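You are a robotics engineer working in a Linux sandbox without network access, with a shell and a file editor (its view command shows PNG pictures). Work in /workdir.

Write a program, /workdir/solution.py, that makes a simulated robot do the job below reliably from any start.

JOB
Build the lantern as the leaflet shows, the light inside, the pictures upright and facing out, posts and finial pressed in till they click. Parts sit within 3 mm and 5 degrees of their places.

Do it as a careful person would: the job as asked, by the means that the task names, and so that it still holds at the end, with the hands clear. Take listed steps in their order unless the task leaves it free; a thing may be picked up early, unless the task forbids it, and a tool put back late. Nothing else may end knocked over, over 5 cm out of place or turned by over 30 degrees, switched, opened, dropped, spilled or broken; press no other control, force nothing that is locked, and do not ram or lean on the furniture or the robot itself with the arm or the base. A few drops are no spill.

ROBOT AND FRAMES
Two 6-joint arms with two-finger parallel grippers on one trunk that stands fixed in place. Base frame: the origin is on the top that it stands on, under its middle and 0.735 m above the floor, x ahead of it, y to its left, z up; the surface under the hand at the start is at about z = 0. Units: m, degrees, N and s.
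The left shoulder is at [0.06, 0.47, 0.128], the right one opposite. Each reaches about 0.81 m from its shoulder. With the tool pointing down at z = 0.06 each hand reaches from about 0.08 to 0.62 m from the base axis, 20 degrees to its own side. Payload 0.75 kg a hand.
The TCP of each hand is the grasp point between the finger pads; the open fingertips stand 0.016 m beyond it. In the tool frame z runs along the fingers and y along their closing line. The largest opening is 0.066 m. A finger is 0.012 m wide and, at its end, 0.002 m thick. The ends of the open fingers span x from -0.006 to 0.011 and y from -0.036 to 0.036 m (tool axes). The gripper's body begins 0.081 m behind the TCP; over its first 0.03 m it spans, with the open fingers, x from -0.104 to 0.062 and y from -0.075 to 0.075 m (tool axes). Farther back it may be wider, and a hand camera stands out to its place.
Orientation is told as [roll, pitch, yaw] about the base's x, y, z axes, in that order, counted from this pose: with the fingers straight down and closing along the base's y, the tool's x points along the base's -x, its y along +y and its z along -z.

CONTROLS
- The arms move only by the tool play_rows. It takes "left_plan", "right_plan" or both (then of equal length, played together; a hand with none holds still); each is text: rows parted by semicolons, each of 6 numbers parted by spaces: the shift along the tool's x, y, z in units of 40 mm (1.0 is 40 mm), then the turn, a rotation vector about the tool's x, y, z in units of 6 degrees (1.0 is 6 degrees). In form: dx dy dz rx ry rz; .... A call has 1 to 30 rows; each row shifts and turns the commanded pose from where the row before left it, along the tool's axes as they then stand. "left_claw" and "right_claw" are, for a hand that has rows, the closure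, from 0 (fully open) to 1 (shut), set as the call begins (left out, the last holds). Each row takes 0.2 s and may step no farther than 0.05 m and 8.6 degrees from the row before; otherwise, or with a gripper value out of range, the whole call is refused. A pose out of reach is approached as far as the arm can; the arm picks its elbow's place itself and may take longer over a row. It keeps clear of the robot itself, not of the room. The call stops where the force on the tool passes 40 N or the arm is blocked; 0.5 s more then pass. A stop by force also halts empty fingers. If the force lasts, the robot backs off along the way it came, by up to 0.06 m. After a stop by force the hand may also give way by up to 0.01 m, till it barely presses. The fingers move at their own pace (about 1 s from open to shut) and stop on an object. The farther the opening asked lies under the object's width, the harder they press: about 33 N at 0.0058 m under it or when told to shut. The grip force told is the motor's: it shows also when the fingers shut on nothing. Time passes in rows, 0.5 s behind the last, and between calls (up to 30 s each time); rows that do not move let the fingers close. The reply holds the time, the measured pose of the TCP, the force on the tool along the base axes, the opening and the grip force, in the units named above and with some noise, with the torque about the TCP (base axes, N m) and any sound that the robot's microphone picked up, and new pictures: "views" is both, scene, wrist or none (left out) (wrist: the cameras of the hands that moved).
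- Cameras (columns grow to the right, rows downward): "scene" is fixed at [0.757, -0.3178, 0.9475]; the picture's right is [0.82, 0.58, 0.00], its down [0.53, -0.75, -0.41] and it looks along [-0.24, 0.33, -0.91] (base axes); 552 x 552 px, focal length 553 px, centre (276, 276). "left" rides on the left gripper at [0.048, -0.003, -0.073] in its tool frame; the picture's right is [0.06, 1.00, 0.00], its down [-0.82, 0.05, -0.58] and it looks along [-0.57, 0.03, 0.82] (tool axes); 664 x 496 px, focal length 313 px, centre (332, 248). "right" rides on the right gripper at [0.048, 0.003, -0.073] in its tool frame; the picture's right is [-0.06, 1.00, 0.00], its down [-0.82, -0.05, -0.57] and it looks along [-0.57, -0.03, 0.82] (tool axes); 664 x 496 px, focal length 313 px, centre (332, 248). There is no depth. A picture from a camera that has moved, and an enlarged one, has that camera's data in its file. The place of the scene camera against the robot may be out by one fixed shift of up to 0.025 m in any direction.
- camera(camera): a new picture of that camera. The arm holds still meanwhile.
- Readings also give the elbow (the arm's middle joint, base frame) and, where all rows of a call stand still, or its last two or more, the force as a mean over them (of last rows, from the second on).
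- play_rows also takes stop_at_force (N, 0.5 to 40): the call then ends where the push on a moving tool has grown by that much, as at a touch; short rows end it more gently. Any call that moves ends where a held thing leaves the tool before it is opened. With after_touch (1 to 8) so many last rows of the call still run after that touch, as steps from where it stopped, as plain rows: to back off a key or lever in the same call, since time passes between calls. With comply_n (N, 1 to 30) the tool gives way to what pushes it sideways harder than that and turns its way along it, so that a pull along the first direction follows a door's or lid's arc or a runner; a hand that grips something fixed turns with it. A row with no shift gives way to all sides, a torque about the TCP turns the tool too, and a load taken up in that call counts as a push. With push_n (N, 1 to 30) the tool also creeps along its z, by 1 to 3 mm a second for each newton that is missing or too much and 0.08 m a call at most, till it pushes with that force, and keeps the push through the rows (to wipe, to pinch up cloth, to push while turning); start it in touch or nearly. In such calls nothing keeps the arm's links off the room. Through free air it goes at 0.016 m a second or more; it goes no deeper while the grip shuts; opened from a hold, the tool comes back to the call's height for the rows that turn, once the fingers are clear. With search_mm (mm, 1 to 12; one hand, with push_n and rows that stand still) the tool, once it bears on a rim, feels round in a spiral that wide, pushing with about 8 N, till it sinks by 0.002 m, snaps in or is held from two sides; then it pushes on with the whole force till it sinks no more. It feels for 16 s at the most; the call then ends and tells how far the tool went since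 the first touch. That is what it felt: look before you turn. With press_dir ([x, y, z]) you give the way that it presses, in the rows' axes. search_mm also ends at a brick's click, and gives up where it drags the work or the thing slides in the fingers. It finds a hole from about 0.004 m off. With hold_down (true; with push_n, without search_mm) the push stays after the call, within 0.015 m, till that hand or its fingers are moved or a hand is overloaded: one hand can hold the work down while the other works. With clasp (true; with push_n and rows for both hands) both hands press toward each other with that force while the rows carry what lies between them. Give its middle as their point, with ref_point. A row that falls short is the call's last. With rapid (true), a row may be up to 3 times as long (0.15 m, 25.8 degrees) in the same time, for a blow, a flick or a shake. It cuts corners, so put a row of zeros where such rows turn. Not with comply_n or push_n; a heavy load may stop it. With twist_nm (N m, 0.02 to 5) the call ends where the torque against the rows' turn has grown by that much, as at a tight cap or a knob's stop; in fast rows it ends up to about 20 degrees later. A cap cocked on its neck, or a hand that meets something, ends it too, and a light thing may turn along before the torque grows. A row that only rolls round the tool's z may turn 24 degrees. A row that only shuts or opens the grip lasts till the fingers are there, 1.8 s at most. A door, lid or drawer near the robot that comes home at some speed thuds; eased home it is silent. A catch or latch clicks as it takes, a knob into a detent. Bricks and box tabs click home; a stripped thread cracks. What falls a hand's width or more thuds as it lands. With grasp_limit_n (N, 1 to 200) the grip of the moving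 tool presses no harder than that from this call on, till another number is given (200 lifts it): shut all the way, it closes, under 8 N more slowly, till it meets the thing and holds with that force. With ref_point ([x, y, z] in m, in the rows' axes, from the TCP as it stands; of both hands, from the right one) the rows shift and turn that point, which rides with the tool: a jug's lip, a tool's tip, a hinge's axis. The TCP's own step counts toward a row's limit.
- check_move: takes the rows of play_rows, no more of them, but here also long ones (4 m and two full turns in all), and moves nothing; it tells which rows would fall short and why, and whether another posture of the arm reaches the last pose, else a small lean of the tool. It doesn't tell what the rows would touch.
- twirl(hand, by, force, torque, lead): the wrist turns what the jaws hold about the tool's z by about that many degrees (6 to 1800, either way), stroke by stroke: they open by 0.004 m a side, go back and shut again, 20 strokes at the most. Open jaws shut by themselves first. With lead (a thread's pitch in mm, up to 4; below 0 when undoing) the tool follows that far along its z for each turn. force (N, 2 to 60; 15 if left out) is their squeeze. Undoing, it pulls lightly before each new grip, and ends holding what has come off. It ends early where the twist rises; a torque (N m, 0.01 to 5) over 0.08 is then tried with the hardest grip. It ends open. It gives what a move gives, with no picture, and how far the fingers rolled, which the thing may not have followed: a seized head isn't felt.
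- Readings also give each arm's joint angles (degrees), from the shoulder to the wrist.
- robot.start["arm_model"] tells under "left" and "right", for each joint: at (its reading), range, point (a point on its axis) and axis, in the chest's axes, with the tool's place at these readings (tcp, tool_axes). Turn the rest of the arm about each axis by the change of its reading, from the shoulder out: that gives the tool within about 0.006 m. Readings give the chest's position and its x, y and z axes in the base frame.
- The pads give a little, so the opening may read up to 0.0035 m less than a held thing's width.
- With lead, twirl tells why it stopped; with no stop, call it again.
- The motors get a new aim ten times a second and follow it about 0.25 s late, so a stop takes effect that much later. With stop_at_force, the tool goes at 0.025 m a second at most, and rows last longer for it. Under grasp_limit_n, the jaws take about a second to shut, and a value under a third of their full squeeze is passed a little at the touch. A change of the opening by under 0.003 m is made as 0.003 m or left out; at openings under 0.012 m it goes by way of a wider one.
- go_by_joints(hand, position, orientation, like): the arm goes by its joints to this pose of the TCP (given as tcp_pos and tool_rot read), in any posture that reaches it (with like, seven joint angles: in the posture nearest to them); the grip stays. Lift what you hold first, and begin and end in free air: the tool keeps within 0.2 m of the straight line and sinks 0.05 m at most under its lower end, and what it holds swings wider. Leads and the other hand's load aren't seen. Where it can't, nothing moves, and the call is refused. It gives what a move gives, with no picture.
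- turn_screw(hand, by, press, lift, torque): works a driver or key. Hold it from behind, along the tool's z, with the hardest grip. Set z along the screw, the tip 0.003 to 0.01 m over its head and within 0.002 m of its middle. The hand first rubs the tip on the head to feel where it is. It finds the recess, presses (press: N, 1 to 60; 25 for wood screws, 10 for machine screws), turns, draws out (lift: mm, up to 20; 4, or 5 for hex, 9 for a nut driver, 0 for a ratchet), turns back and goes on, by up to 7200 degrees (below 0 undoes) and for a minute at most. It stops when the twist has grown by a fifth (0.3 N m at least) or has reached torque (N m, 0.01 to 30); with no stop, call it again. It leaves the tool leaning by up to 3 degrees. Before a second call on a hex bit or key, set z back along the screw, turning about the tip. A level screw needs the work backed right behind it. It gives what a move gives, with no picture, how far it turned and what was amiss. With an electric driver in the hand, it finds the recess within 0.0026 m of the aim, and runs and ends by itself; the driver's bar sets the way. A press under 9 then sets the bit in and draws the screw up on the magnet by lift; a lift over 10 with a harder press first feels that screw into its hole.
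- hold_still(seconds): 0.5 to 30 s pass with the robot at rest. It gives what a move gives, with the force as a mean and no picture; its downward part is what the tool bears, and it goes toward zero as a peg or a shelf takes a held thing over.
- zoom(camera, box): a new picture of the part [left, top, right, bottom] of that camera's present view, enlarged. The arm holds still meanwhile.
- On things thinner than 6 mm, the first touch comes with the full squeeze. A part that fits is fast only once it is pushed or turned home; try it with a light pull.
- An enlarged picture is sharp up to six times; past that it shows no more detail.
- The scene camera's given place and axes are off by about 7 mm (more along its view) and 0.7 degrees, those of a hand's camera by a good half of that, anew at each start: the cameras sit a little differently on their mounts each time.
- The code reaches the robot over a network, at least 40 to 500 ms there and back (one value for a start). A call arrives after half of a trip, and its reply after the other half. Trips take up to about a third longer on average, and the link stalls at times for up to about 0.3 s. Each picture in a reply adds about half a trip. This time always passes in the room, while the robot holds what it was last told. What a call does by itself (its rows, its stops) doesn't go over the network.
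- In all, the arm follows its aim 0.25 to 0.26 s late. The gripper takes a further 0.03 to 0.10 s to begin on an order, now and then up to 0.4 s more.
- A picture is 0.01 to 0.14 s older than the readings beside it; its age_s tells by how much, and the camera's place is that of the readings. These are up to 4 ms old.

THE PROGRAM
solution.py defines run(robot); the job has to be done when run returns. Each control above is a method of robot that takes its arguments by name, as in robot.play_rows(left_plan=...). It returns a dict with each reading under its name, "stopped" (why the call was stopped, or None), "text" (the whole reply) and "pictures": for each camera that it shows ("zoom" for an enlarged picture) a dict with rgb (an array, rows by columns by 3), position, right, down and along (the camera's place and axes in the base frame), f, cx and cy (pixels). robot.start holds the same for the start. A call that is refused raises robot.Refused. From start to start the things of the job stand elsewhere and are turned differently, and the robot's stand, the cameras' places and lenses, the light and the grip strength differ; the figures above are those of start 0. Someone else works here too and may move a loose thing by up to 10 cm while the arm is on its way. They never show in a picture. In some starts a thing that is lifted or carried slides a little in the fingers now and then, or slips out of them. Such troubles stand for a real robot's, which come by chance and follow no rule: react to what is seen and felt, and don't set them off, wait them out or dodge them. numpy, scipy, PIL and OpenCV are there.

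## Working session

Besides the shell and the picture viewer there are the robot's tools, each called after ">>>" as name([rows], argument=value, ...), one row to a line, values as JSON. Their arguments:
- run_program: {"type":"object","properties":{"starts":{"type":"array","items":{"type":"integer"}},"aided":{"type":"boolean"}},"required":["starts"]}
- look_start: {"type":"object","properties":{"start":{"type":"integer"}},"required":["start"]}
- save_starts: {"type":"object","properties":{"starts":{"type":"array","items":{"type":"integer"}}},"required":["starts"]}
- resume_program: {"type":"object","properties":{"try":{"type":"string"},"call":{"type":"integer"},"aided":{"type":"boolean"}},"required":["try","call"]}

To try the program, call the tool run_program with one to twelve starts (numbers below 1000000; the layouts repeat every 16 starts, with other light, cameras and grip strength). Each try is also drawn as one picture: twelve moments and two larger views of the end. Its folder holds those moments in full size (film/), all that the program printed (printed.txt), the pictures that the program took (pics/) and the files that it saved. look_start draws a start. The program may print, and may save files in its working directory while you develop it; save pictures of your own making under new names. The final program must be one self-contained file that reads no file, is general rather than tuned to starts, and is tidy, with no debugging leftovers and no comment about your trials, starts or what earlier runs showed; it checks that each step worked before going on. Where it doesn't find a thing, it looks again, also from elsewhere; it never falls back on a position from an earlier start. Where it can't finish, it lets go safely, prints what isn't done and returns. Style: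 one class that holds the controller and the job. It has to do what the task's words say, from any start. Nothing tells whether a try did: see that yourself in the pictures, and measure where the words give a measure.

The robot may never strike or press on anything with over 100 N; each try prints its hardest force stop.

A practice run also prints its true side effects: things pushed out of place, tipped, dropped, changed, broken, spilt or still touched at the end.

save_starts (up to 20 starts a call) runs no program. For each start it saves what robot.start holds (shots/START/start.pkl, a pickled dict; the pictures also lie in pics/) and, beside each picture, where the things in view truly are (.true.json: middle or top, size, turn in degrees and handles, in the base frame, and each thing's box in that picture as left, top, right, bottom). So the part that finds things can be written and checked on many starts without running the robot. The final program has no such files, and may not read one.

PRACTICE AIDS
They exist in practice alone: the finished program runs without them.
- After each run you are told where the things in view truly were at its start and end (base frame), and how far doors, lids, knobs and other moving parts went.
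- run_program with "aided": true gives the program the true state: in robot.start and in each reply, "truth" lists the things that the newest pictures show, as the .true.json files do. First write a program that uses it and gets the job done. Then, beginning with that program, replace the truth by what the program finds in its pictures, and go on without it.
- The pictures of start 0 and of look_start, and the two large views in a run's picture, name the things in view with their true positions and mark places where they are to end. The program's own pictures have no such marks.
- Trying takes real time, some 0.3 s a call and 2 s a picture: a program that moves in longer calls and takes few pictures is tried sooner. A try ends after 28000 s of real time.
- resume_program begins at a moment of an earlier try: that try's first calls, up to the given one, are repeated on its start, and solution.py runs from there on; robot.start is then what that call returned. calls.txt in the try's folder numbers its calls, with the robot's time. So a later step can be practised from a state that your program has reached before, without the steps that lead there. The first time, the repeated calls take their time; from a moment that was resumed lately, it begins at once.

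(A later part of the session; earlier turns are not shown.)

```bash
cd /workdir && cat src/a_head.py src/b_mesh.py src/c_parts.py src/d_vision.py
```

```text
"""Builds the lantern kit with two soft arms.

Every part has a small solid model. Fitting the edges of these models to the pictures tells
where the parts and the hands truly are; the arms are then steered by what is left to go.
"""
import contextlib
import itertools
from collections import Counter
from operator import attrgetter, itemgetter
from types import SimpleNamespace

import cv2
import numpy as np
from scipy import ndimage
from scipy.linalg import block_diag
from scipy.sparse.csgraph import dijkstra
from scipy.spatial.distance import cdist
from scipy.spatial.transform import Rotation

MM = 0.001
DEG = np.pi / 180
HANDS = ("left", "right")
X, Y, Z = np.eye(3)
DOWN = np.diag([-1.0, 1.0, -1.0])
FIRST, COST = itemgetter(0), attrgetter("cost")
SETBACKS = RuntimeError, np.linalg.LinAlgError


# ---------------------------------------------------------------- poses

def unit(v):
    return np.asarray(v, float) / max(np.linalg.norm(v), 1e-12)


def turn(vector):
    """Rotation matrix of a rotation vector."""
    return cv2.Rodrigues(np.asarray(vector, float))[0]


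def turn_vector(rot):
    return Rotation.from_matrix(rot).as_rotvec()


def about_z(a):
    c, s = np.cos(a), np.sin(a)
    return np.array([[c, -s, 0], [s, c, 0], [0, 0, 1]])


def about_y(a):
    c, s = np.cos(a), np.sin(a)
    return np.array([[c, 0, s], [0, 1, 0], [-s, 0, c]])


def pose(place=(0, 0, 0), rot=None):
    out = np.eye(4)
    out[:3, 3] = place
    if rot is not None:
        out[:3, :3] = rot
    return out


def inverse(a):
    return pose(-a[:3, :3].T @ a[:3, 3], a[:3, :3].T)


def apply(a, points):
    return np.asarray(points, float) @ a[:3, :3].T + a[:3, 3]


def shifted(a, shift):
    return pose(a[:3, 3] + shift, a[:3, :3])


def nudged(a, step):
    """The pose shifted by step[:3] and turned about its own origin by step[3:]."""
    return pose(a[:3, 3] + step[:3], turn(step[3:]) @ a[:3, :3])


def step_between(a, b):
    return np.r_[b[:3, 3] - a[:3, 3], turn_vector(b[:3, :3] @ a[:3, :3].T)]


def pivoted(lever):
    """Takes a small step about a pivot to the step of a frame that lies a lever away from it."""
    return np.block([[np.eye(3), np.cross(lever, np.eye(3))], [np.zeros((3, 3)), np.eye(3)]])


def spread(mm, deg):
    """Covariance of a pose from its uncertainties in mm and degrees."""
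    return np.diag(np.r_[np.broadcast_to(mm, 3) * MM, np.broadcast_to(deg, 3) * DEG] ** 2)


def node(name, at, mesh=None, parent=None, **more):
    """A frame in the world, with the solid that it carries; `at` is its pose in the parent."""
    return SimpleNamespace(name=name, at=at, mesh=mesh, parent=parent, **more)


def world(item):
    return item.at if item.parent is None else world(item.parent) @ item.at


def rides_on(item, other):
    return item is not None and (item is other or rides_on(item.parent, other))


# ---------------------------------------------------------------- solid models (mm)

GREEN, HOLE, WHITE, GREY, BLACK, BOARD, WOOD, GOLD, OTHER = range(9)


def ring(points, z, at=(0, 0)):
    points = np.asarray(points, float)
    return np.c_[points + at, np.full(len(points), float(z))]


def circle(radius, sides=24):
    angle = np.arange(sides) * 2 * np.pi / sides
    return radius * np.c_[np.cos(angle), np.sin(angle)]


def oblong(half_x, half_y=None, corner=0.0):
    half = np.array([half_x, half_x if half_y is None else half_y])
    signs = np.array([(1, 1), (-1, 1), (-1, -1), (1, -1)])
    if not corner:
        return signs * half
    arc = circle(corner, 16)
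    return np.array([signs[k] * (half - corner) + arc[(4 * k + i) % 16]
                     for k in range(4) for i in range(5)])


def walls(rings, tone):
    """Faces between rings; rising rings face outward, sinking ones line a pit."""
    return [(tone, [np.array([a[i - 1], a[i], b[i], b[i - 1]])])
            for a, b in zip(rings, rings[1:]) for i in range(len(a))]


def solid(rings, tone, pits=()):
    top = [rings[-1]] + [pit[0] for pit in pits]
    return walls(rings, tone) + [(tone, top), (tone, [rings[0][::-1]])]


def pit(rings, tone):
    """A chamfered mouth in green, then a shaft with a floor."""
    return walls(rings[:2], GREEN) + walls(rings[1:], tone) + [(tone, [rings[-1]])]


def lathe(profile, tone, sides=24, pits=()):
    return solid([ring(circle(r, sides), z) for r, z in profile], tone, pits)


def block(low, high, tone):
    low, high = np.array(low, float), np.array(high, float)
    outline = oblong(*(high - low)[:2] / 2)
    return solid([ring(outline, z, (low + high)[:2] / 2) for z in (low[2], high[2])], tone)


def mesh_of(faces):
    """Indexes the faces' corners and finds each edge with the faces on its two sides."""
    index, corners, loops, normals, sides = {}, [], [], [], {}
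    for number, (_, face) in enumerate(faces):
        loops.append([])
        for loop in face:
            ids = []
            for point in loop:
                key = tuple(np.round(point, 4))
                if key not in index:
                    index[key] = len(corners)
                    corners.append(point)
                ids.append(index[key])
            loops[-1].append(np.array(ids))
            for a, b in zip(ids, ids[1:] + ids[:1]):
                if a != b:
                    sides.setdefault((min(a, b), max(a, b)), []).append(number)
        normals.append(unit(np.cross(face[0], np.roll(face[0], -1, axis=0)).sum(axis=0)))
    corners, normals = np.array(corners) * MM, np.array(normals)
    pairs = np.array([(f[0], f[-1]) for f in sides.values()])
    bend = (normals[pairs[:, 0]] * normals[pairs[:, 1]]).sum(axis=1)
    return SimpleNamespace(
        corners=corners, loops=loops, normals=normals, tones=np.array([f[0] for f in faces]),
        anchors=corners[[loop[0][0] for loop in loops]], edges=np.array(list(sides)), pairs=pairs,
        sharp=(bend < np.cos(33 * DEG)) | (pairs[:, 0] == pairs[:, 1]))




# ---------------------------------------------------------------- the kit (mm)

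PITCH, POST_BODY, PANEL_SIZE, ROOF_TOP = 38.0, 80.0, (3.1, 67.2, 79.0), 37.3
CORNERS = oblong(PITCH)
ALL_ROUND, QUARTER_ROUND = range(0, 360, 30), range(0, 90, 30)
# The slack in a resting part's height (mm) and tilt (degrees).
FLAT, LYING, LEANING = (0.3, 1), (0.8, 3), (5, 9)


def kind(faces, boxes, **more):
    """A solid to look for, with boxes (low, high, corner radius) to keep clear of.

    A loose part also has: the areas of its coloured patches, the share of its outline that a good fit finds, its
    middle and radius, the ways it can rest (tilt, height of the middle, yaws, slack), the width at which it is
    gripped, how many turns about its axis are alike, and how deep it enters its seat. One that clicks has the
    push (N) that a grip on its sides can give, and the height of a ledge on which the fingertips can bear instead.
    """
    boxes = np.array([np.r_[np.add(low, high) / 2, np.subtract(high, low) / 2, corner] for low, high, corner in boxes])
    return dict(mesh=mesh_of(faces), boxes=boxes * MM, **more)


def column(half, low, high, corner=0.0):
    return (-half, -half, low), (half, half, high), corner


def board_kind():
    wood = solid([ring(oblong(149.8, 299.5), z) for z in (-11, -3.5)], WOOD)
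    return kind(wood + [(BOARD, [ring(oblong(146.5, 297), 0)])], [((-150, -300, -11), (150, 300, 0), 0)])


def base_kind():
    sockets = [[ring(oblong(h), z, at) for h, z in ((5.38, 0), (4.17, -1.6), (4.17, -11))] for at in CORNERS]
    recess = [ring(circle(r, 32), z) for r, z in ((24, 0), (22.5, -1.3), (22.5, -10))]
    body = [ring(oblong(h, corner=c), z) for h, c, z in ((52, 6, -18), (52, 6, -10.01), (50, 4, -10), (50, 4, 0))]
    faces = solid(body, GREEN, sockets + [recess]) + pit(recess, GREEN)
    return kind(faces + [face for socket in sockets for face in pit(socket, HOLE)], [column(52, -18, 0, 6)],
                patches={GREEN: 0.011}, good=0.85, middle=Z * 20 * MM, radius=0.09,
                rests=[(0, 38, ALL_ROUND, FLAT)])


def post_kind():
    def section(half):
        side = np.array([(8, -half), (4, -half), (4, half), (8, half), (8, 8)])
        return np.vstack([side @ turn(Z * k * np.pi / 2)[:2, :2].T for k in range(4)])

    body = solid([ring(section(h), z) for h, z in ((1.85, 0), (1.85, POST_BODY - 3.1), (3.35, POST_BODY))], GREEN)
    pin = lathe([(3.1, POST_BODY), (3.1, POST_BODY + 5), (1.5, POST_BODY + 7)], GREEN, 16)
    tenon = solid([ring(oblong(h), z) for h, z in ((2.8, -9), (4, -7.5), (4, 0))], GREEN)
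    return kind(body + pin + tenon, [column(8, 0, POST_BODY), column(3.5, -9, POST_BODY + 7)],
                patches={GREEN: 0.0016}, good=0.76, middle=Z * 40 * MM, radius=0.05,
                rests=[(90, 8, ALL_ROUND, LYING), (78, 15, ALL_ROUND, LEANING), (102, 15, ALL_ROUND, LEANING),
                       (0, 51, QUARTER_ROUND, LYING)],
                width=0.016, turns=4, entry=0.009, push=36, ledge=POST_BODY)


def roof_kind():
    holes = [[ring(circle(3.6, 12), z, at) for z in (5, 0)] for at in CORNERS]
    plate = solid([ring(oblong(52, corner=6), z) for z in (0, 5)], GREEN, holes)
    cap = solid([ring(oblong(31), 5), ring(oblong(14), 22)], GREEN)
    bore = [ring(circle(r, 16), ROOF_TOP - depth) for r, depth in ((5, 0), (4.1, 1.3), (4.1, 11))]
    neck = lathe([(12, 22), (12, ROOF_TOP)], GREEN, pits=[bore])
    faces = plate + cap + neck + pit(bore, HOLE) + [face for hole in holes for face in walls(hole, HOLE)]
    return kind(faces, [column(52, 0, 5, 6), column(27, 5, 12), column(21, 12, 17), column(15, 17, 22),
                        column(12, 22, ROOF_TOP, 12)],
                patches={GREEN: 0.011}, good=0.85, middle=Z * 10 * MM, radius=0.075,
                rests=[(0, 10, QUARTER_ROUND, FLAT), (0, 12, QUARTER_ROUND, LEANING)],
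                width=0.024, turns=4, entry=0.007)


def puck_kind():
    faces = lathe([(22, 0), (22, 22.4)], WHITE, 32) + lathe([(9.1, 22.4), (7.8, 28), (4.6, 32)], GOLD, 16)
    return kind(faces, [column(22, 0, 22.4, 22), column(9, 22.4, 34, 9)],
                patches={GOLD: 2.5e-4, WHITE: 0.0018}, good=0.8, middle=Z * 20 * MM, radius=0.03,
                rests=[(0, 20, (0, 5), FLAT), (22, 25, ALL_ROUND[::2], LEANING), (90, 22, ALL_ROUND, LEANING)],
                width=0.044, turns=48, entry=0.01)


def finial_kind():
    profile = [(2.6, -9), (3.9, -7.5), (3.9, 0), (9, 0), (9, 10), (7, 13), (4, 13.2), (6.7, 15.6),
               (7.8, 19.6), (6, 24.6), (1, 27)]
    return kind(lathe(profile, GOLD, 16), [column(4, -9, 0, 4), column(9, 0, 13, 9), column(7.5, 13, 26, 7.5)],
                patches={GOLD: 4e-4}, good=0.78, middle=Z * 10 * MM, radius=0.02,
                rests=[(91, 9, ALL_ROUND, LYING), (70, 11, ALL_ROUND, LEANING), (112, 11, ALL_ROUND, LEANING)],
                width=0.018, turns=48, entry=0.009, push=20, ledge=13)


def block_kind(size, tone, corner=0.0):
    x, y, z = size
    return kind(solid([ring(oblong(x / 2, y / 2, corner), level) for level in (0, z)], tone),
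                [((-x / 2, -y / 2, 0), (x / 2, y / 2, z), corner)])


def panel_kind():
    return block_kind(PANEL_SIZE, WHITE) | dict(
        patches={WHITE: 0.005}, good=0.9, middle=Z * 40 * MM, radius=0.05,
        rests=[(50, 27, ALL_ROUND, LEANING), (90, 1.5, ALL_ROUND, FLAT)],
        width=0.003, turns=1, entry=0.08)


KINDS = dict(board=board_kind(), base=base_kind(), post=post_kind(), roof=roof_kind(), puck=puck_kind(),
             finial=finial_kind(), panel=panel_kind(),
             holder=block_kind((24, 24, 11), GREY, 2), rack=block_kind((10.2, 75, 14), BLACK),
             leaflet=kind(block((-4, -205, 0), (0, 205, 310), WHITE), [((-50, -212, 0), (4, 212, 315), 0)]))

# Places on the board, from the middle of its top.
POST_HOLDERS = [(x, y) for y in (-125, -195) for x in (7, 85)]
PANEL_RACKS = [(x, y) for y in (128.1, 230.3) for x in (0, 85)]
FINIAL_HOLDER = (-95, 130)
BOARD_TOP = 11 * MM


def thing(name, at, parent=None):
    return node(name, at, parent=parent, tracked=True, masks=True, cov=spread(0.3, 0.3), home=at,
                lost=False, studied=True, clicked=False, seated=False, **KINDS[name])


def doubt(part, mm, deg):
    """Covariance of a part's pose, in its parent's axes.

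    The base stands flat, round parts are not spun, and what is held turns about the fingertips.
    """
    axis = np.r_[0, 0, 0, part.at[:3, 2]]
    keep = np.eye(6) - 0.99 * np.outer(axis, axis) * (part.name in ("puck", "finial"))
    if part.name == "base":
        keep = np.diag((1, 1, 0.005, 0.005, 0.005, 1))
    if part.parent.name in HANDS:
        keep = pivoted(part.at[:3, 3] - PINCH) @ keep
    return keep @ spread(mm, deg) @ keep.T


# ---------------------------------------------------------------- the gripper (mm, tool frame)

PINCH = np.array([3.5, 0, 12]) * MM
WIDEST, OPENING, RELEASE = 0.066, 0.016, 0.012
BACK, LIFT, HOVER, SLIDE = 0.04, 0.035, 0.024, 0.03
HEADROOM = 0.04
PLAIN, DETOUR = 7, 2.5
# How far (mm, degrees) a part may be off, in the order tried: in the fingers, where it lies, in a rack, in its seat.
SLIDES = [((1, 0.5, 1), (1, 2, 1)), ((4, 0.6, 4), (2, 10, 4)), ((10, 1, 10), (10, 20, 10))]
STRAYS = [(1.5, 2), (4, 6), (8, 12)]
LEANS = [((0.5, 1.5, 0.5), (0.5, 3, 1)), ((1.5, 3, 1), (1, 8, 2))]
SEATINGS = [((0.7, 0.7, 2), 1.5), ((2, 2, 5), 4)]
JOLT = 2, 2
TRIES, DARING = 8, 6 * MM
CLICKING = ("post", "finial")
# Depth of a panel's leading corner in its groove (mm), its shift toward the other post (mm), and its slant (degrees).
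PANEL_ENTRY = [(-4, 1.2, 5), (-2, 1.2, 5), (0, 1.2, 5), (1.5, 1, 5), (3, 0, 5), (4, -1, 5), (5.5, -1.8, 5),
               (7, -2.2, 5), (9, -2.2, 4), (11, -1.8, 3), (13, -1, 2)]


def pinch(point, bearing, tilt, roll=0):
    """The tool's pose on a part when it pinches a point; a positive tilt has the camera on top."""
    rot = about_z(bearing * DEG) @ turn(X * roll * DEG) @ about_y(tilt * DEG) @ DOWN
    return pose(np.multiply(point, MM) - rot @ PINCH, rot)


def leaning(tilt):
    return (tilt / 50) ** 2 + np.clip(-tilt / 30, 0, 1)


def over_ledge(height, tilt):
    """The pinch on a part's axis that has the lowest corner of the fingertips just over a ledge."""
    return pinch((0, 0, height + 1.5 + 4 * np.cos(tilt * DEG) + 5 * np.sin(abs(tilt) * DEG)), 0, tilt)


# (dislike, tool pose on the part)
GRIPS = dict(
    puck=[(leaning(tilt) + abs(roll) / 4, pinch((0, 0, 19), 0, tilt, roll))
          for tilt in range(-65, 66, 5) for roll in (0, -12, 12)]
    + [(leaning(tilt) + 7, pinch((0, 0, 23), bearing, tilt, roll))
       for tilt in range(-60, 61, 2) if abs(tilt) > 30 for bearing in (0, 2.5, 5) for roll in (-9, 9)],
    post=[(leaning(tilt), pinch((0, 0, 66), 0, tilt)) for tilt in range(-120, 121, 10)],
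    roof=[(leaning(tilt), pinch((0, 0, 31), bearing, tilt))
          for tilt in range(-50, 51, 10) for bearing in range(0, 90, 15)],
    finial=[(leaning(tilt) / 2, pinch((0, 0, 9), 0, tilt)) for tilt in range(-140, 141, 10)]
    + [(leaning(tilt) / 2 + abs(roll) / 6, pinch((0, 0, 5), 0, tilt, roll))
< truncated lines 362-509 >
...nge(h) - view.centre[1]) / view.f).astype(np.float32)[:, None]
    eye, bounds = inverse(world(view.camera)), frustum(view)
    table, seen = [], []
    for number, body in enumerate(bodies):
        mesh, at = body.mesh, eye @ world(body)
        corners = apply(at, mesh.corners)
        outside = corners @ bounds[:, :3].T + bounds[:, 3] < 0
        if outside.all(axis=0).any():
            continue
        normals = mesh.normals @ at[:3, :3].T
        offsets = (normals * apply(at, mesh.anchors)).sum(axis=1)
        seen.append((number, corners, offsets < 0))
        spots, astray = pixels(view, corners), outside.any(axis=1)
        for face in np.flatnonzero(offsets < -1e-6):
            ids = mesh.loops[face]
            if astray[ids[0]].any():
                if outside[ids[0]].all(axis=0).any():
                    continue
                loops = [pixels(view, clipped(corners[i], bounds)) for i in ids]
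                loops = [loop for loop in loops if len(loop) > 2]
                if not loops:
                    continue
            else:
                loops = [spots[i] for i in ids]
            x0, y0 = np.maximum(loops[0].min(axis=0), 0).astype(int)
            x1, y1 = np.minimum(loops[0].max(axis=0) + 2, (w, h)).astype(int)
            if x1 <= x0 or y1 <= y0:
                continue
            mask = np.zeros((y1 - y0, x1 - x0), np.uint8)
            cv2.fillPoly(mask, [((loop - (x0, y0)) * 16).astype(np.int32) for loop in loops], 1, shift=4)
            plane = (normals[face] / offsets[face]).astype(np.float32)
            near = plane[0] * us[x0:x1] + plane[2] + plane[1] * vs[y0:y1]
            near = np.minimum(near, 1 / max(corners[ids[0], 2].min(), NEAR))
            front = (mask > 0) & (near > nearness[y0:y1, x0:x1])
            nearness[y0:y1, x0:x1][front] = near[front]
            shown[y0:y1, x0:x1][front] = len(table)
            table.append((number, mesh.tones[face], *plane))
    table = np.array(table + [(-1, OTHER, 0, 0, 1e-3)])
    return SimpleNamespace(face=shown, body=table[:, 0].astype(int), tone=table[:, 1].astype(int),
                           plane=table[:, 2:], seen=seen)


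def edge_samples(view, bodies, gap=7):
    """Points on the model edges that should show, with the tones on their two sides."""
    drawn, bounds, parts = render(view, bodies), frustum(view), []
    for number, corners, front in drawn.seen:
        mesh = bodies[number].mesh
        if not bodies[number].tracked:
            continue
        facing = front[mesh.pairs].sum(axis=1)
        ids = np.flatnonzero((facing == 1) | ((facing == 2) & mesh.sharp))
        a, b = corners[mesh.edges[ids, 0]], corners[mesh.edges[ids, 1]]
        la, lb = (c @ bounds[:, :3].T + bounds[:, 3] for c in (a, b))
        cut = la / np.where(la == lb, 1, la - lb)
        t0, t1 = np.where(la < 0, cut, 0).max(axis=1), np.where(lb < 0, cut, 1).min(axis=1)
        inside = (t1 > t0) & ~((la < 0) & (lb < 0)).any(axis=1)
        ids, a, b, t0, t1 = (v[inside] for v in (ids, a, b, t0, t1))
        first, last = a + (b - a) * t0[:, None], a + (b - a) * t1[:, None]
        run = pixels(view, last) - pixels(view, first)
        length = np.linalg.norm(run, axis=1)
        count = np.where(length > 1.5, np.clip(np.round(length / gap), 1, 40), 0).astype(int)
        of = np.repeat(np.arange(len(ids)), count)
        share = (np.arange(len(of)) - np.repeat(np.cumsum(count) - count, count) + 0.5) / count[of]
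        share = share * first[of, 2] / (share * first[of, 2] + (1 - share) * last[of, 2])
        parts.append((np.full(len(of), number), ids[of], t0[of] + share * (t1 - t0)[of],
                      first[of] + share[:, None] * (last - first)[of],
                      run[of][:, ::-1] * (1, -1) / length[of, None], np.minimum(length / gap, 1)[of]))
    if not parts:
        return None
    body, edge, share, local, normal, weight = (np.concatenate(v) for v in zip(*parts))
    spot = pixels(view, local)
    keep = ((spot > 4) & (spot < np.array(view.size) - 5)).all(axis=1)

    def face_at(offset):
        u, v = np.clip(np.round(spot + offset * normal), 0, np.array(view.size) - 1).astype(int).T
        return drawn.face[v, u]

    faces = np.c_[face_at(-2), face_at(2)]
    owner, tone, planes = drawn.body[faces], drawn.tone[faces], drawn.plane[faces]
    depth = local[:, 2:] / np.maximum((planes * local[:, None]).sum(axis=2), 1e-6)
    own = owner == body[:, None]
    ahead = local[:, 2:] - depth
    keep &= own.any(axis=1) & (ahead < np.where(own, 4 * MM, 1.5 * MM)).all(axis=1)
    keep &= (own & (np.abs(ahead) < 4 * MM)).any(axis=1)
    bend = (planes[:, 0] * planes[:, 1]).sum(axis=1) / np.linalg.norm(planes, axis=2).prod(axis=1)
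    alike = tone[:, 0] == tone[:, 1]
    keep &= ~alike | (bend < 0.85) | (np.abs(ahead).max(axis=1) > 5 * MM)
    keep &= ~(alike & np.isin(tone[:, 0], (HOLE, BLACK, GOLD, WOOD)))
    masked = np.array([not b.tracked and b.masks for b in bodies] + [False])
    for offset in (-7, 7):
        near = face_at(offset)
        keep &= ~(masked[drawn.body[near]] & ((drawn.plane[near] * local).sum(axis=1) > 1))
    if not keep.any():
        return None
    point = apply(world(view.camera), local)
    for number in np.unique(body):
        point[body == number] = apply(inverse(world(bodies[number])), point[body == number])
    return SimpleNamespace(view=view, bodies=bodies, body=body[keep], edge=edge[keep], share=share[keep],
                           point=point[keep], spot=spot[keep], normal=normal[keep], tone=tone[keep],
                           weight=(weight * np.where(alike, 0.4, 1))[keep], scale=view.f / local[keep, 2])


def scan(found, reach):
    """Scores, along each sample's normal, how much the picture looks like its edge."""
    steps = np.arange(-reach - 3, reach + 4, dtype=np.float32)
    along = found.normal[:, ::-1] * (1, -1)
    colour = 0
    for side in (-1.5, 0, 1.5):
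        grid = ((found.spot + side * along)[:, None] + steps[:, None] * found.normal[:, None]).astype(np.float32)
        colour = colour + cv2.remap(found.view.rgb, grid[..., 0], grid[..., 1], cv2.INTER_LINEAR,
                                    borderMode=cv2.BORDER_REPLICATE) / 3
    slope = np.linalg.norm(colour[:, 2:] - colour[:, :-2], axis=2)
    low, mid, high = slope[:, 1:-3], slope[:, 2:-2], slope[:, 3:-1]
    peak = (mid >= low) & (mid > high)
    found.offset = steps[3:-3] + np.where(peak, (high - low) / np.maximum(2 * (2 * mid - low - high), 1e-6), 0)
    green, gold, wood = hues(colour)
    light, plain = colour.mean(axis=2), (1 - green) * (1 - wood)
    dark = np.clip((75 - light) / 25, 0, 1)
    match = np.stack([np.maximum(green, np.clip((22 - light) / 10, 0, 1)), np.clip((110 - light) / 25, 0, 1),
                      np.maximum(plain, 0.5 * (1 - green) * (1 - gold)), plain,
                      np.maximum(plain * np.clip((125 - light) / 25, 0, 1), dark * (1 - green)), plain,
                      np.maximum(wood * (1 - 0.6 * gold), 0.3 * plain), np.maximum(gold, 0.5 * wood), 1 + 0 * plain])
    rows = np.arange(len(light))
    (a, b), before, after = found.tone.T, slice(None, -6), slice(6, None)
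    score = peak * mid / (mid + 0.12 * light[:, 3:-3] + 4) * (mid > 3.5)
    score = score * match[a, rows, before] * match[b, rows, after]
    for this, other, part in ((a, b, before), (b, a, after)):
        vague = (this == OTHER) & np.isin(other, (GREEN, GOLD))
        score[vague] *= 1 - 0.8 * match[other, rows, part][vague]
    calm = np.minimum(*(ndimage.correlate1d(slope, np.r_[np.ones(4), np.zeros(9)][::way] / 4, mode="nearest")
                        for way in (1, -1)))[:, 2:-2]
    pale = (found.tone.min(axis=1) == WHITE) & (found.tone.max(axis=1) == OTHER)
    score[pale] *= np.clip(mid / (calm + 1e-3) - 2.5, 0, 1)[pale]
    rise = (BRIGHTNESS[b] - BRIGHTNESS[a]) * ((found.tone != OTHER).all(axis=1) | (found.tone == BLACK).any(axis=1))
    coloured = np.isin(found.tone, (GREEN, GOLD, WOOD)).any(axis=1) & ~(found.tone == HOLE).any(axis=1)
    wrong = (light[:, after] - light[:, before]) * rise[:, None] < 0
    penalty = np.where(coloured, 1, np.where((found.tone == WHITE).any(axis=1), 0.5, 0.1))
    found.score = (score * np.where(wrong, penalty[:, None], 1)).astype(np.float32)
    return found


def linearised(found, free):
    """How far each sample has moved along its normal, and how the free frames would move it."""
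    view, points = found.view, np.empty_like(found.point)
    signs = np.zeros((len(points), len(free)))
    for number in np.unique(found.body):
        body, mine = found.bodies[number], found.body == number
        points[mine] = apply(world(body), found.point[mine])
        signs[mine] = [int(rides_on(body, item)) - int(rides_on(view.camera, item)) for item in free]
    camera = world(view.camera)
    local = apply(inverse(camera), points)
    moved = ((pixels(view, local) - found.spot) * found.normal).sum(axis=1)
    pull = np.c_[found.normal, -(found.normal * local[:, :2]).sum(axis=1) / local[:, 2]]
    pull = (pull * view.f / local[:, 2:]) @ camera[:3, :3].T
    columns = []
    for k, item in enumerate(free):
        axes = np.eye(3) if item.parent is None else world(item.parent)[:3, :3]
        lever = np.cross(points - world(item)[:3, 3], pull)
        columns.append(signs[:, k:k + 1] * np.c_[pull @ axes, lever @ axes])
    return moved, np.hstack(columns)


def coarse(views, bodies, item, cov, seed=0, most=110):
    """Searches the uncertain range of one frame for the pose at which most edges agree."""
    root, dice, tables = np.linalg.cholesky(cov), np.random.default_rng(seed), []
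    for view in views:
        found = edge_samples(view, bodies, gap=10)
        if found is None:
            continue
        rates = linearised(found, [item])[1] @ root
        sway = np.linalg.norm(rates, axis=1)
        use = (sway > 1e-6) & ((found.tone[:, 0] != found.tone[:, 1]) | (found.tone[:, 0] == WHITE))
        if use.any():
            reach = int(np.clip(3 * np.percentile(sway[use], 90), 8, most))
            score = np.pad(scan(found, reach).score[use], ((0, 0), (most - reach + 12,) * 2))
            tables.append((rates[use], score * found.weight[use, None], np.maximum(found.scale[use] * MM / 4, 1)))
    if not tables:
        return
    rates, score, coarseness = (np.concatenate(v) for v in zip(*tables))
    pick = dice.permutation(len(rates))[:500]
    rates, score = rates[pick].astype(np.float32), score[pick]
    sway, rows = np.sqrt((rates ** 2).sum(axis=1).mean()), np.arange(len(pick))[:, None]
    best, size, count = np.zeros((1, 6)), 1.3, 4000
    while True:
        blur = max(1.5, 0.22 * sway * size)
        soft = np.zeros_like(score)
        for width, share in ((blur * 1.6, 0.35), (blur, 0.35), (blur * 0.5, 0.3)):
            soft += share * ndimage.maximum_filter1d(score, 2 * int(width) + 1, axis=1)
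        tries = np.vstack([best, best[dice.integers(len(best), size=count)] + size * dice.normal(size=(count, 6))])
        columns = np.clip(rates @ tries.T.astype(np.float32) + most + 12.5, 0, score.shape[1] - 1).astype(np.int16)
        merit = soft[rows, columns].sum(axis=0)
        merit = merit / max(merit.max(), 1e-6) - 0.003 * (tries ** 2).sum(axis=1)
        best = tries[np.argsort(-merit)[:25]]
        if blur <= 1.5:
            break
        size, count = size * 0.5, 2000
    item.at = nudged(item.at, root @ best[0])


def fit(views, bodies, priors, reaches=(12, 6)):
    """Moves the frames in priors, a list of (frame, expected pose, covariance), onto the pictures."""
    free = [item for item, _, _ in priors]
    stiff = np.zeros((6 * len(free),) * 2)
    for k, (_, _, cov) in enumerate(priors):
        stiff[6 * k:6 * k + 6, 6 * k:6 * k + 6] = np.linalg.inv(cov)
    normal, scans = stiff, []
    for reach in reaches:
        scans = [scan(s, reach + 2) for s in (edge_samples(view, bodies) for view in views) if s is not None]
        for width in np.geomspace(reach / 2, max(1.0, reach / 6), 6):
            normal = stiff.copy()
            pull = stiff @ np.concatenate([step_between(item.at, mean) for item, mean, _ in priors])
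            for found in scans:
                moved, rates = linearised(found, free)
                slack = np.hypot(width, 0.15 * MM * found.scale)
                miss = found.offset - moved[:, None]
                merit = found.score / (1 + (miss / slack[:, None]) ** 2) ** 2
                rows, best = np.arange(len(miss)), merit.argmax(axis=1)
                found.miss, found.merit = miss[rows, best], merit[rows, best]
                close = np.abs(found.miss) < np.hypot(1.6, 0.45 * MM * found.scale)
                found.hit = close & (found.score[rows, best] > 0.12)
                weight = found.weight * found.merit / (1 + (0.3 * MM * found.scale) ** 2)
                normal += rates.T @ (rates * weight[:, None])
                pull += rates.T @ (weight * found.miss)
            for item, step in zip(free, np.linalg.solve(normal, pull).reshape(-1, 6)):
                item.at = nudged(item.at, step)
    return SimpleNamespace(scans=scans, free=free, cov=np.linalg.inv(normal))


def support(result, wanted, view=None):
    """The share of the wanted bodies' outline that the pictures bear out, and its length."""
    hits = total = 0.0
    for found in result.scans:
        if view is None or found.view is view:
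            mine = np.array([any(b is w for w in wanted) for b in found.bodies])[found.body]
            mine &= found.tone[:, 0] != found.tone[:, 1]
            hits += found.weight[mine & found.hit].sum()
            total += found.weight[mine].sum()
    return hits / max(total, 1e-6), total


def evidence(share, length):
    """About the log odds that something is where a fit has it, from its support."""
    return 0.4 * length * (share - FOUND)


def glance(views, bodies, item, wanted):
    """The support for the wanted bodies about where they are; nothing is moved."""
    expected = item.at
    result = fit(views, bodies, [(item, expected, spread(1, 1))])
    item.at = expected
    return support(result, wanted)


def widening(cov):
    return [cov, 3 * cov, 6 * cov]


def lock_on(views, bodies, item, wanted, ranges, enough=0.8):
    """Searches ever wider ranges, given as covariances, for one frame till the views bear the wanted bodies out."""
    expected, tries = item.at, []
    for (level, cov), afresh in itertools.product(enumerate(ranges), (True, False)):
        item.at = expected if afresh else max(tries, key=FIRST)[2]
        coarse(views, bodies, item, cov if afresh else cov / 2, seed=len(tries))
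        share, length = support(fit(views, bodies, [(item, expected, 2 * cov)], (8,)), wanted)
        off = step_between(expected, item.at)
        tries.append((evidence(share, length) - 2 * level - off @ np.linalg.solve(cov, off) / 2, share, item.at, cov))
        if share > enough and length > 15:
            break
    _, share, item.at, item.cov = max(tries, key=FIRST)
    return share
```

```bash
cd /workdir && sed -n 178,264p src/c_parts.py; sed -n 1,65p src/d_vision.py
```

```text
    + [(leaning(tilt) / 2 + abs(roll) / 6, pinch((0, 0, 5), 0, tilt, roll))
       for tilt in range(-150, 151, 10) for roll in (-30, -15, 15, 30)],
    panel=[((slant / 70) ** 2 + abs(y) / 60 + 0.3 * (side * (square + slant) < 0),
            pinch((0, y, z), 90 * side, side * (square + slant)))
           for y, z, square in ((0, 69, 0), (20, 69, 15), (-20, 69, -15), (24, 42, 90), (-24, 42, -90), (0, 10, 180))
           for slant in range(-75, 76, 15) for side in (1, -1)])


def finger_section(back):
    """Low x, high x, inner y and outer y of a finger that far back from its tip."""
    x0, x1 = -1.35 - 0.372 * min(back, 68), 8.65 + 0.198 * min(back, 68) + np.interp(back, (28, 42, 70), (0, 8, 3))
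    return x0, x1, min(0.104 * back, 7), min(1.1 + 0.446 * back, 26)


def finger_mesh(side, backs):
    rings = []
    for back in backs:
        x0, x1, y0, y1 = finger_section(back)
        rings.append(ring([(x1, y1 * side), (x0, y1 * side), (x0, y0 * side), (x1, y0 * side)][::side], 16 - back))
    return mesh_of(solid(rings, BLACK))


def finger_balls():
    balls = []
    for back in (1, 4, 8, 13, 19, 26, 34, 43, 53, 64, 77, 90):
        x0, x1, y0, y1 = finger_section(back)
        radius = (y1 - y0) / 2 + 0.3
        balls += [(x, (y0 + y1) / 2, 16 - back, radius) for x in np.linspace(x0 + radius, x1 - radius, 3)]
    return np.array(balls) * MM


FINGER_BALLS = finger_balls()
PALM_BALLS = MM * np.array(
    [(x, y, -92, 13) for x in (-10, 10) for y in np.linspace(-54, 54, 7)]
    + [(x, y, z, 7) for x in (-16, 0, 16) for y in (-69, 69) for z in (-87, -98)]
    + [(x, y, z, 16) for x, z in ((-96, -111), (-78, -119)) for y in (-9, 9)]
    + [(51, 0, -79, 13), (34, 0, -88, 10), (-55, 0, -122, 16), (-32, 0, -122, 20),
       (0, 0, -125, 30), (0, 0, -160, 31), (0, 0, -200, 38)])
PALM = mesh_of(block((-23, -75, -104), (23, 75, -81), BLACK) + block((-110, -22, -134), (-45, 22, -96), BLACK)
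               + block((-45, -25, -225), (28, 25, -104), BLACK))
LENS = mesh_of(block((30, -9, -90), (62, 9, -69), BLACK))
FOREARM = mesh_of(block((-30, -30, -20), (30, 30, 300), BLACK))


def finger_pair(gap):
    finger = FINGER_BALLS + (0, gap / 2, 0, 0)
    return finger, finger * (1, -1, 1, 1)


def hand_balls(gap):
    """Balls (x, y, z, radius) that fill the gripper."""
    return np.vstack([*finger_pair(gap), PALM_BALLS])


def part_balls(part):
    """Points on the edges of a part's boxes, as balls without a radius."""
    points = []
    for box in part.boxes:
        half = box[3:6] - 0.3 * box[6] * (X + Y)
        steps = [np.linspace(-h, h, 2 + int(h / 0.012)) for h in half]
        points += [(*(box[:3] + p), 0) for p in itertools.product(*steps) if np.isclose(np.abs(p), half).sum() > 1]
    return np.array(points)


def placed(at, balls):
    return np.c_[apply(at, balls[:, :3]), balls[:, 3]]


def boxes_of(things):
    """The things' boxes in the world: axes, middles, half sizes and corner radii."""
    rows = [(world(t)[:3, :3], apply(world(t), box[:3]), box[3:6], box[6]) for t in things for box in t.boxes]
    return [np.array(v) for v in zip(*rows)]


def gaps(balls, boxes, table=True):
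    """How far each ball is from the nearest box or the table."""
    axes, middles, halves, corners = boxes
    local = balls[:, :3] @ np.hstack(axes) - np.einsum("bi,bij->bj", middles, axes).ravel()
    beyond = np.abs(local.reshape(len(balls), -1, 3)) - halves
    x, y, z = beyond[..., 0] + corners, beyond[..., 1] + corners, beyond[..., 2]
    flat = np.hypot(np.maximum(x, 0), np.maximum(y, 0)) + np.minimum(np.maximum(x, y), 0) - corners
    apart = np.hypot(np.maximum(flat, 0), np.maximum(z, 0)) + np.minimum(np.maximum(flat, z), 0)
    return np.minimum(apart.min(axis=1), balls[:, 2] if table else np.inf) - balls[:, 3]


def gap_between(a, b):
    return (cdist(a[:, :3], b[:, :3]) - a[:, 3:] - b[:, 3]).min()
# ---------------------------------------------------------------- fitting models to pictures

NEAR = 0.01
# The share of its outline that shows a thing to be where it was expected, and where it was not.
FOUND, SURE = 0.55, 0.65
# With fewer edge samples than this, a thing counts as hidden.
HIDDEN = 12
#                 green hole white grey black board wood gold other
BRIGHTNESS = np.array([3, 0, 7, 6, 1, 3, 5, 4, 3])


def hues(rgb):
    """How green, golden and wood-coloured each colour is, from 0 to 1."""
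    r, g, b = rgb[..., 0], rgb[..., 1], rgb[..., 2]
    green = np.clip(((g - np.maximum(r, b)) / (g + 12) - 0.08) / 0.1, 0, 1)
    warm = (r - b) / (r + 12)
    return green, np.clip((warm - 0.5) / 0.14, 0, 1), np.clip((warm - 0.24) / 0.1, 0, 1)


def view_of(picture, camera):
    rgb = cv2.GaussianBlur(picture["rgb"].astype(np.float32), (0, 0), 0.8)
    return SimpleNamespace(camera=camera, rgb=rgb, f=picture["f"], size=rgb.shape[1::-1],
                           centre=np.array([picture["cx"], picture["cy"]]) - 0.5)


def pixels(view, local):
    return view.centre + view.f * local[..., :2] / np.maximum(local[..., 2:], NEAR / 2)


def project(view, points):
    return pixels(view, apply(inverse(world(view.camera)), points))


def frustum(view):
    """Planes (a, b, c, d) in the camera's frame that are positive inside the picture."""
    (cx, cy), (w, h), f = view.centre, view.size, view.f
    return np.array([(0, 0, 1, -NEAR), (f, 0, cx + 2, 0), (-f, 0, w + 1 - cx, 0),
                     (0, f, cy + 2, 0), (0, -f, h + 1 - cy, 0)])


def clipped(loop, planes):
    for plane in planes:
        level = loop @ plane[:3] + plane[3]
        if len(loop) == 0 or level.min() >= 0:
            continue
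        kept = []
        for i in range(len(loop)):
            if (level[i - 1] < 0) != (level[i] < 0):
                kept.append(loop[i - 1] + (loop[i] - loop[i - 1]) * level[i - 1] / (level[i - 1] - level[i]))
            if level[i] >= 0:
                kept.append(loop[i])
        loop = np.array(kept).reshape(-1, 3)
    return loop


def render(view, bodies):
    """Which face of which body each pixel shows. The last face stands for the background."""
    w, h = view.size
    nearness = np.zeros((h, w), np.float32)
    shown = np.full((h, w), -1, np.int32)
    us = ((np.arange(w) - view.centre[0]) / view.f).astype(np.float32)
    vs = ((np.arange(h) - view.centre[1]) / view.f).astype(np.float32)[:, None]
    eye, bounds = inverse(world(view.camera)), frustum(view)
    table, seen = [], []
    for number, body in enumerate(bodies):
```

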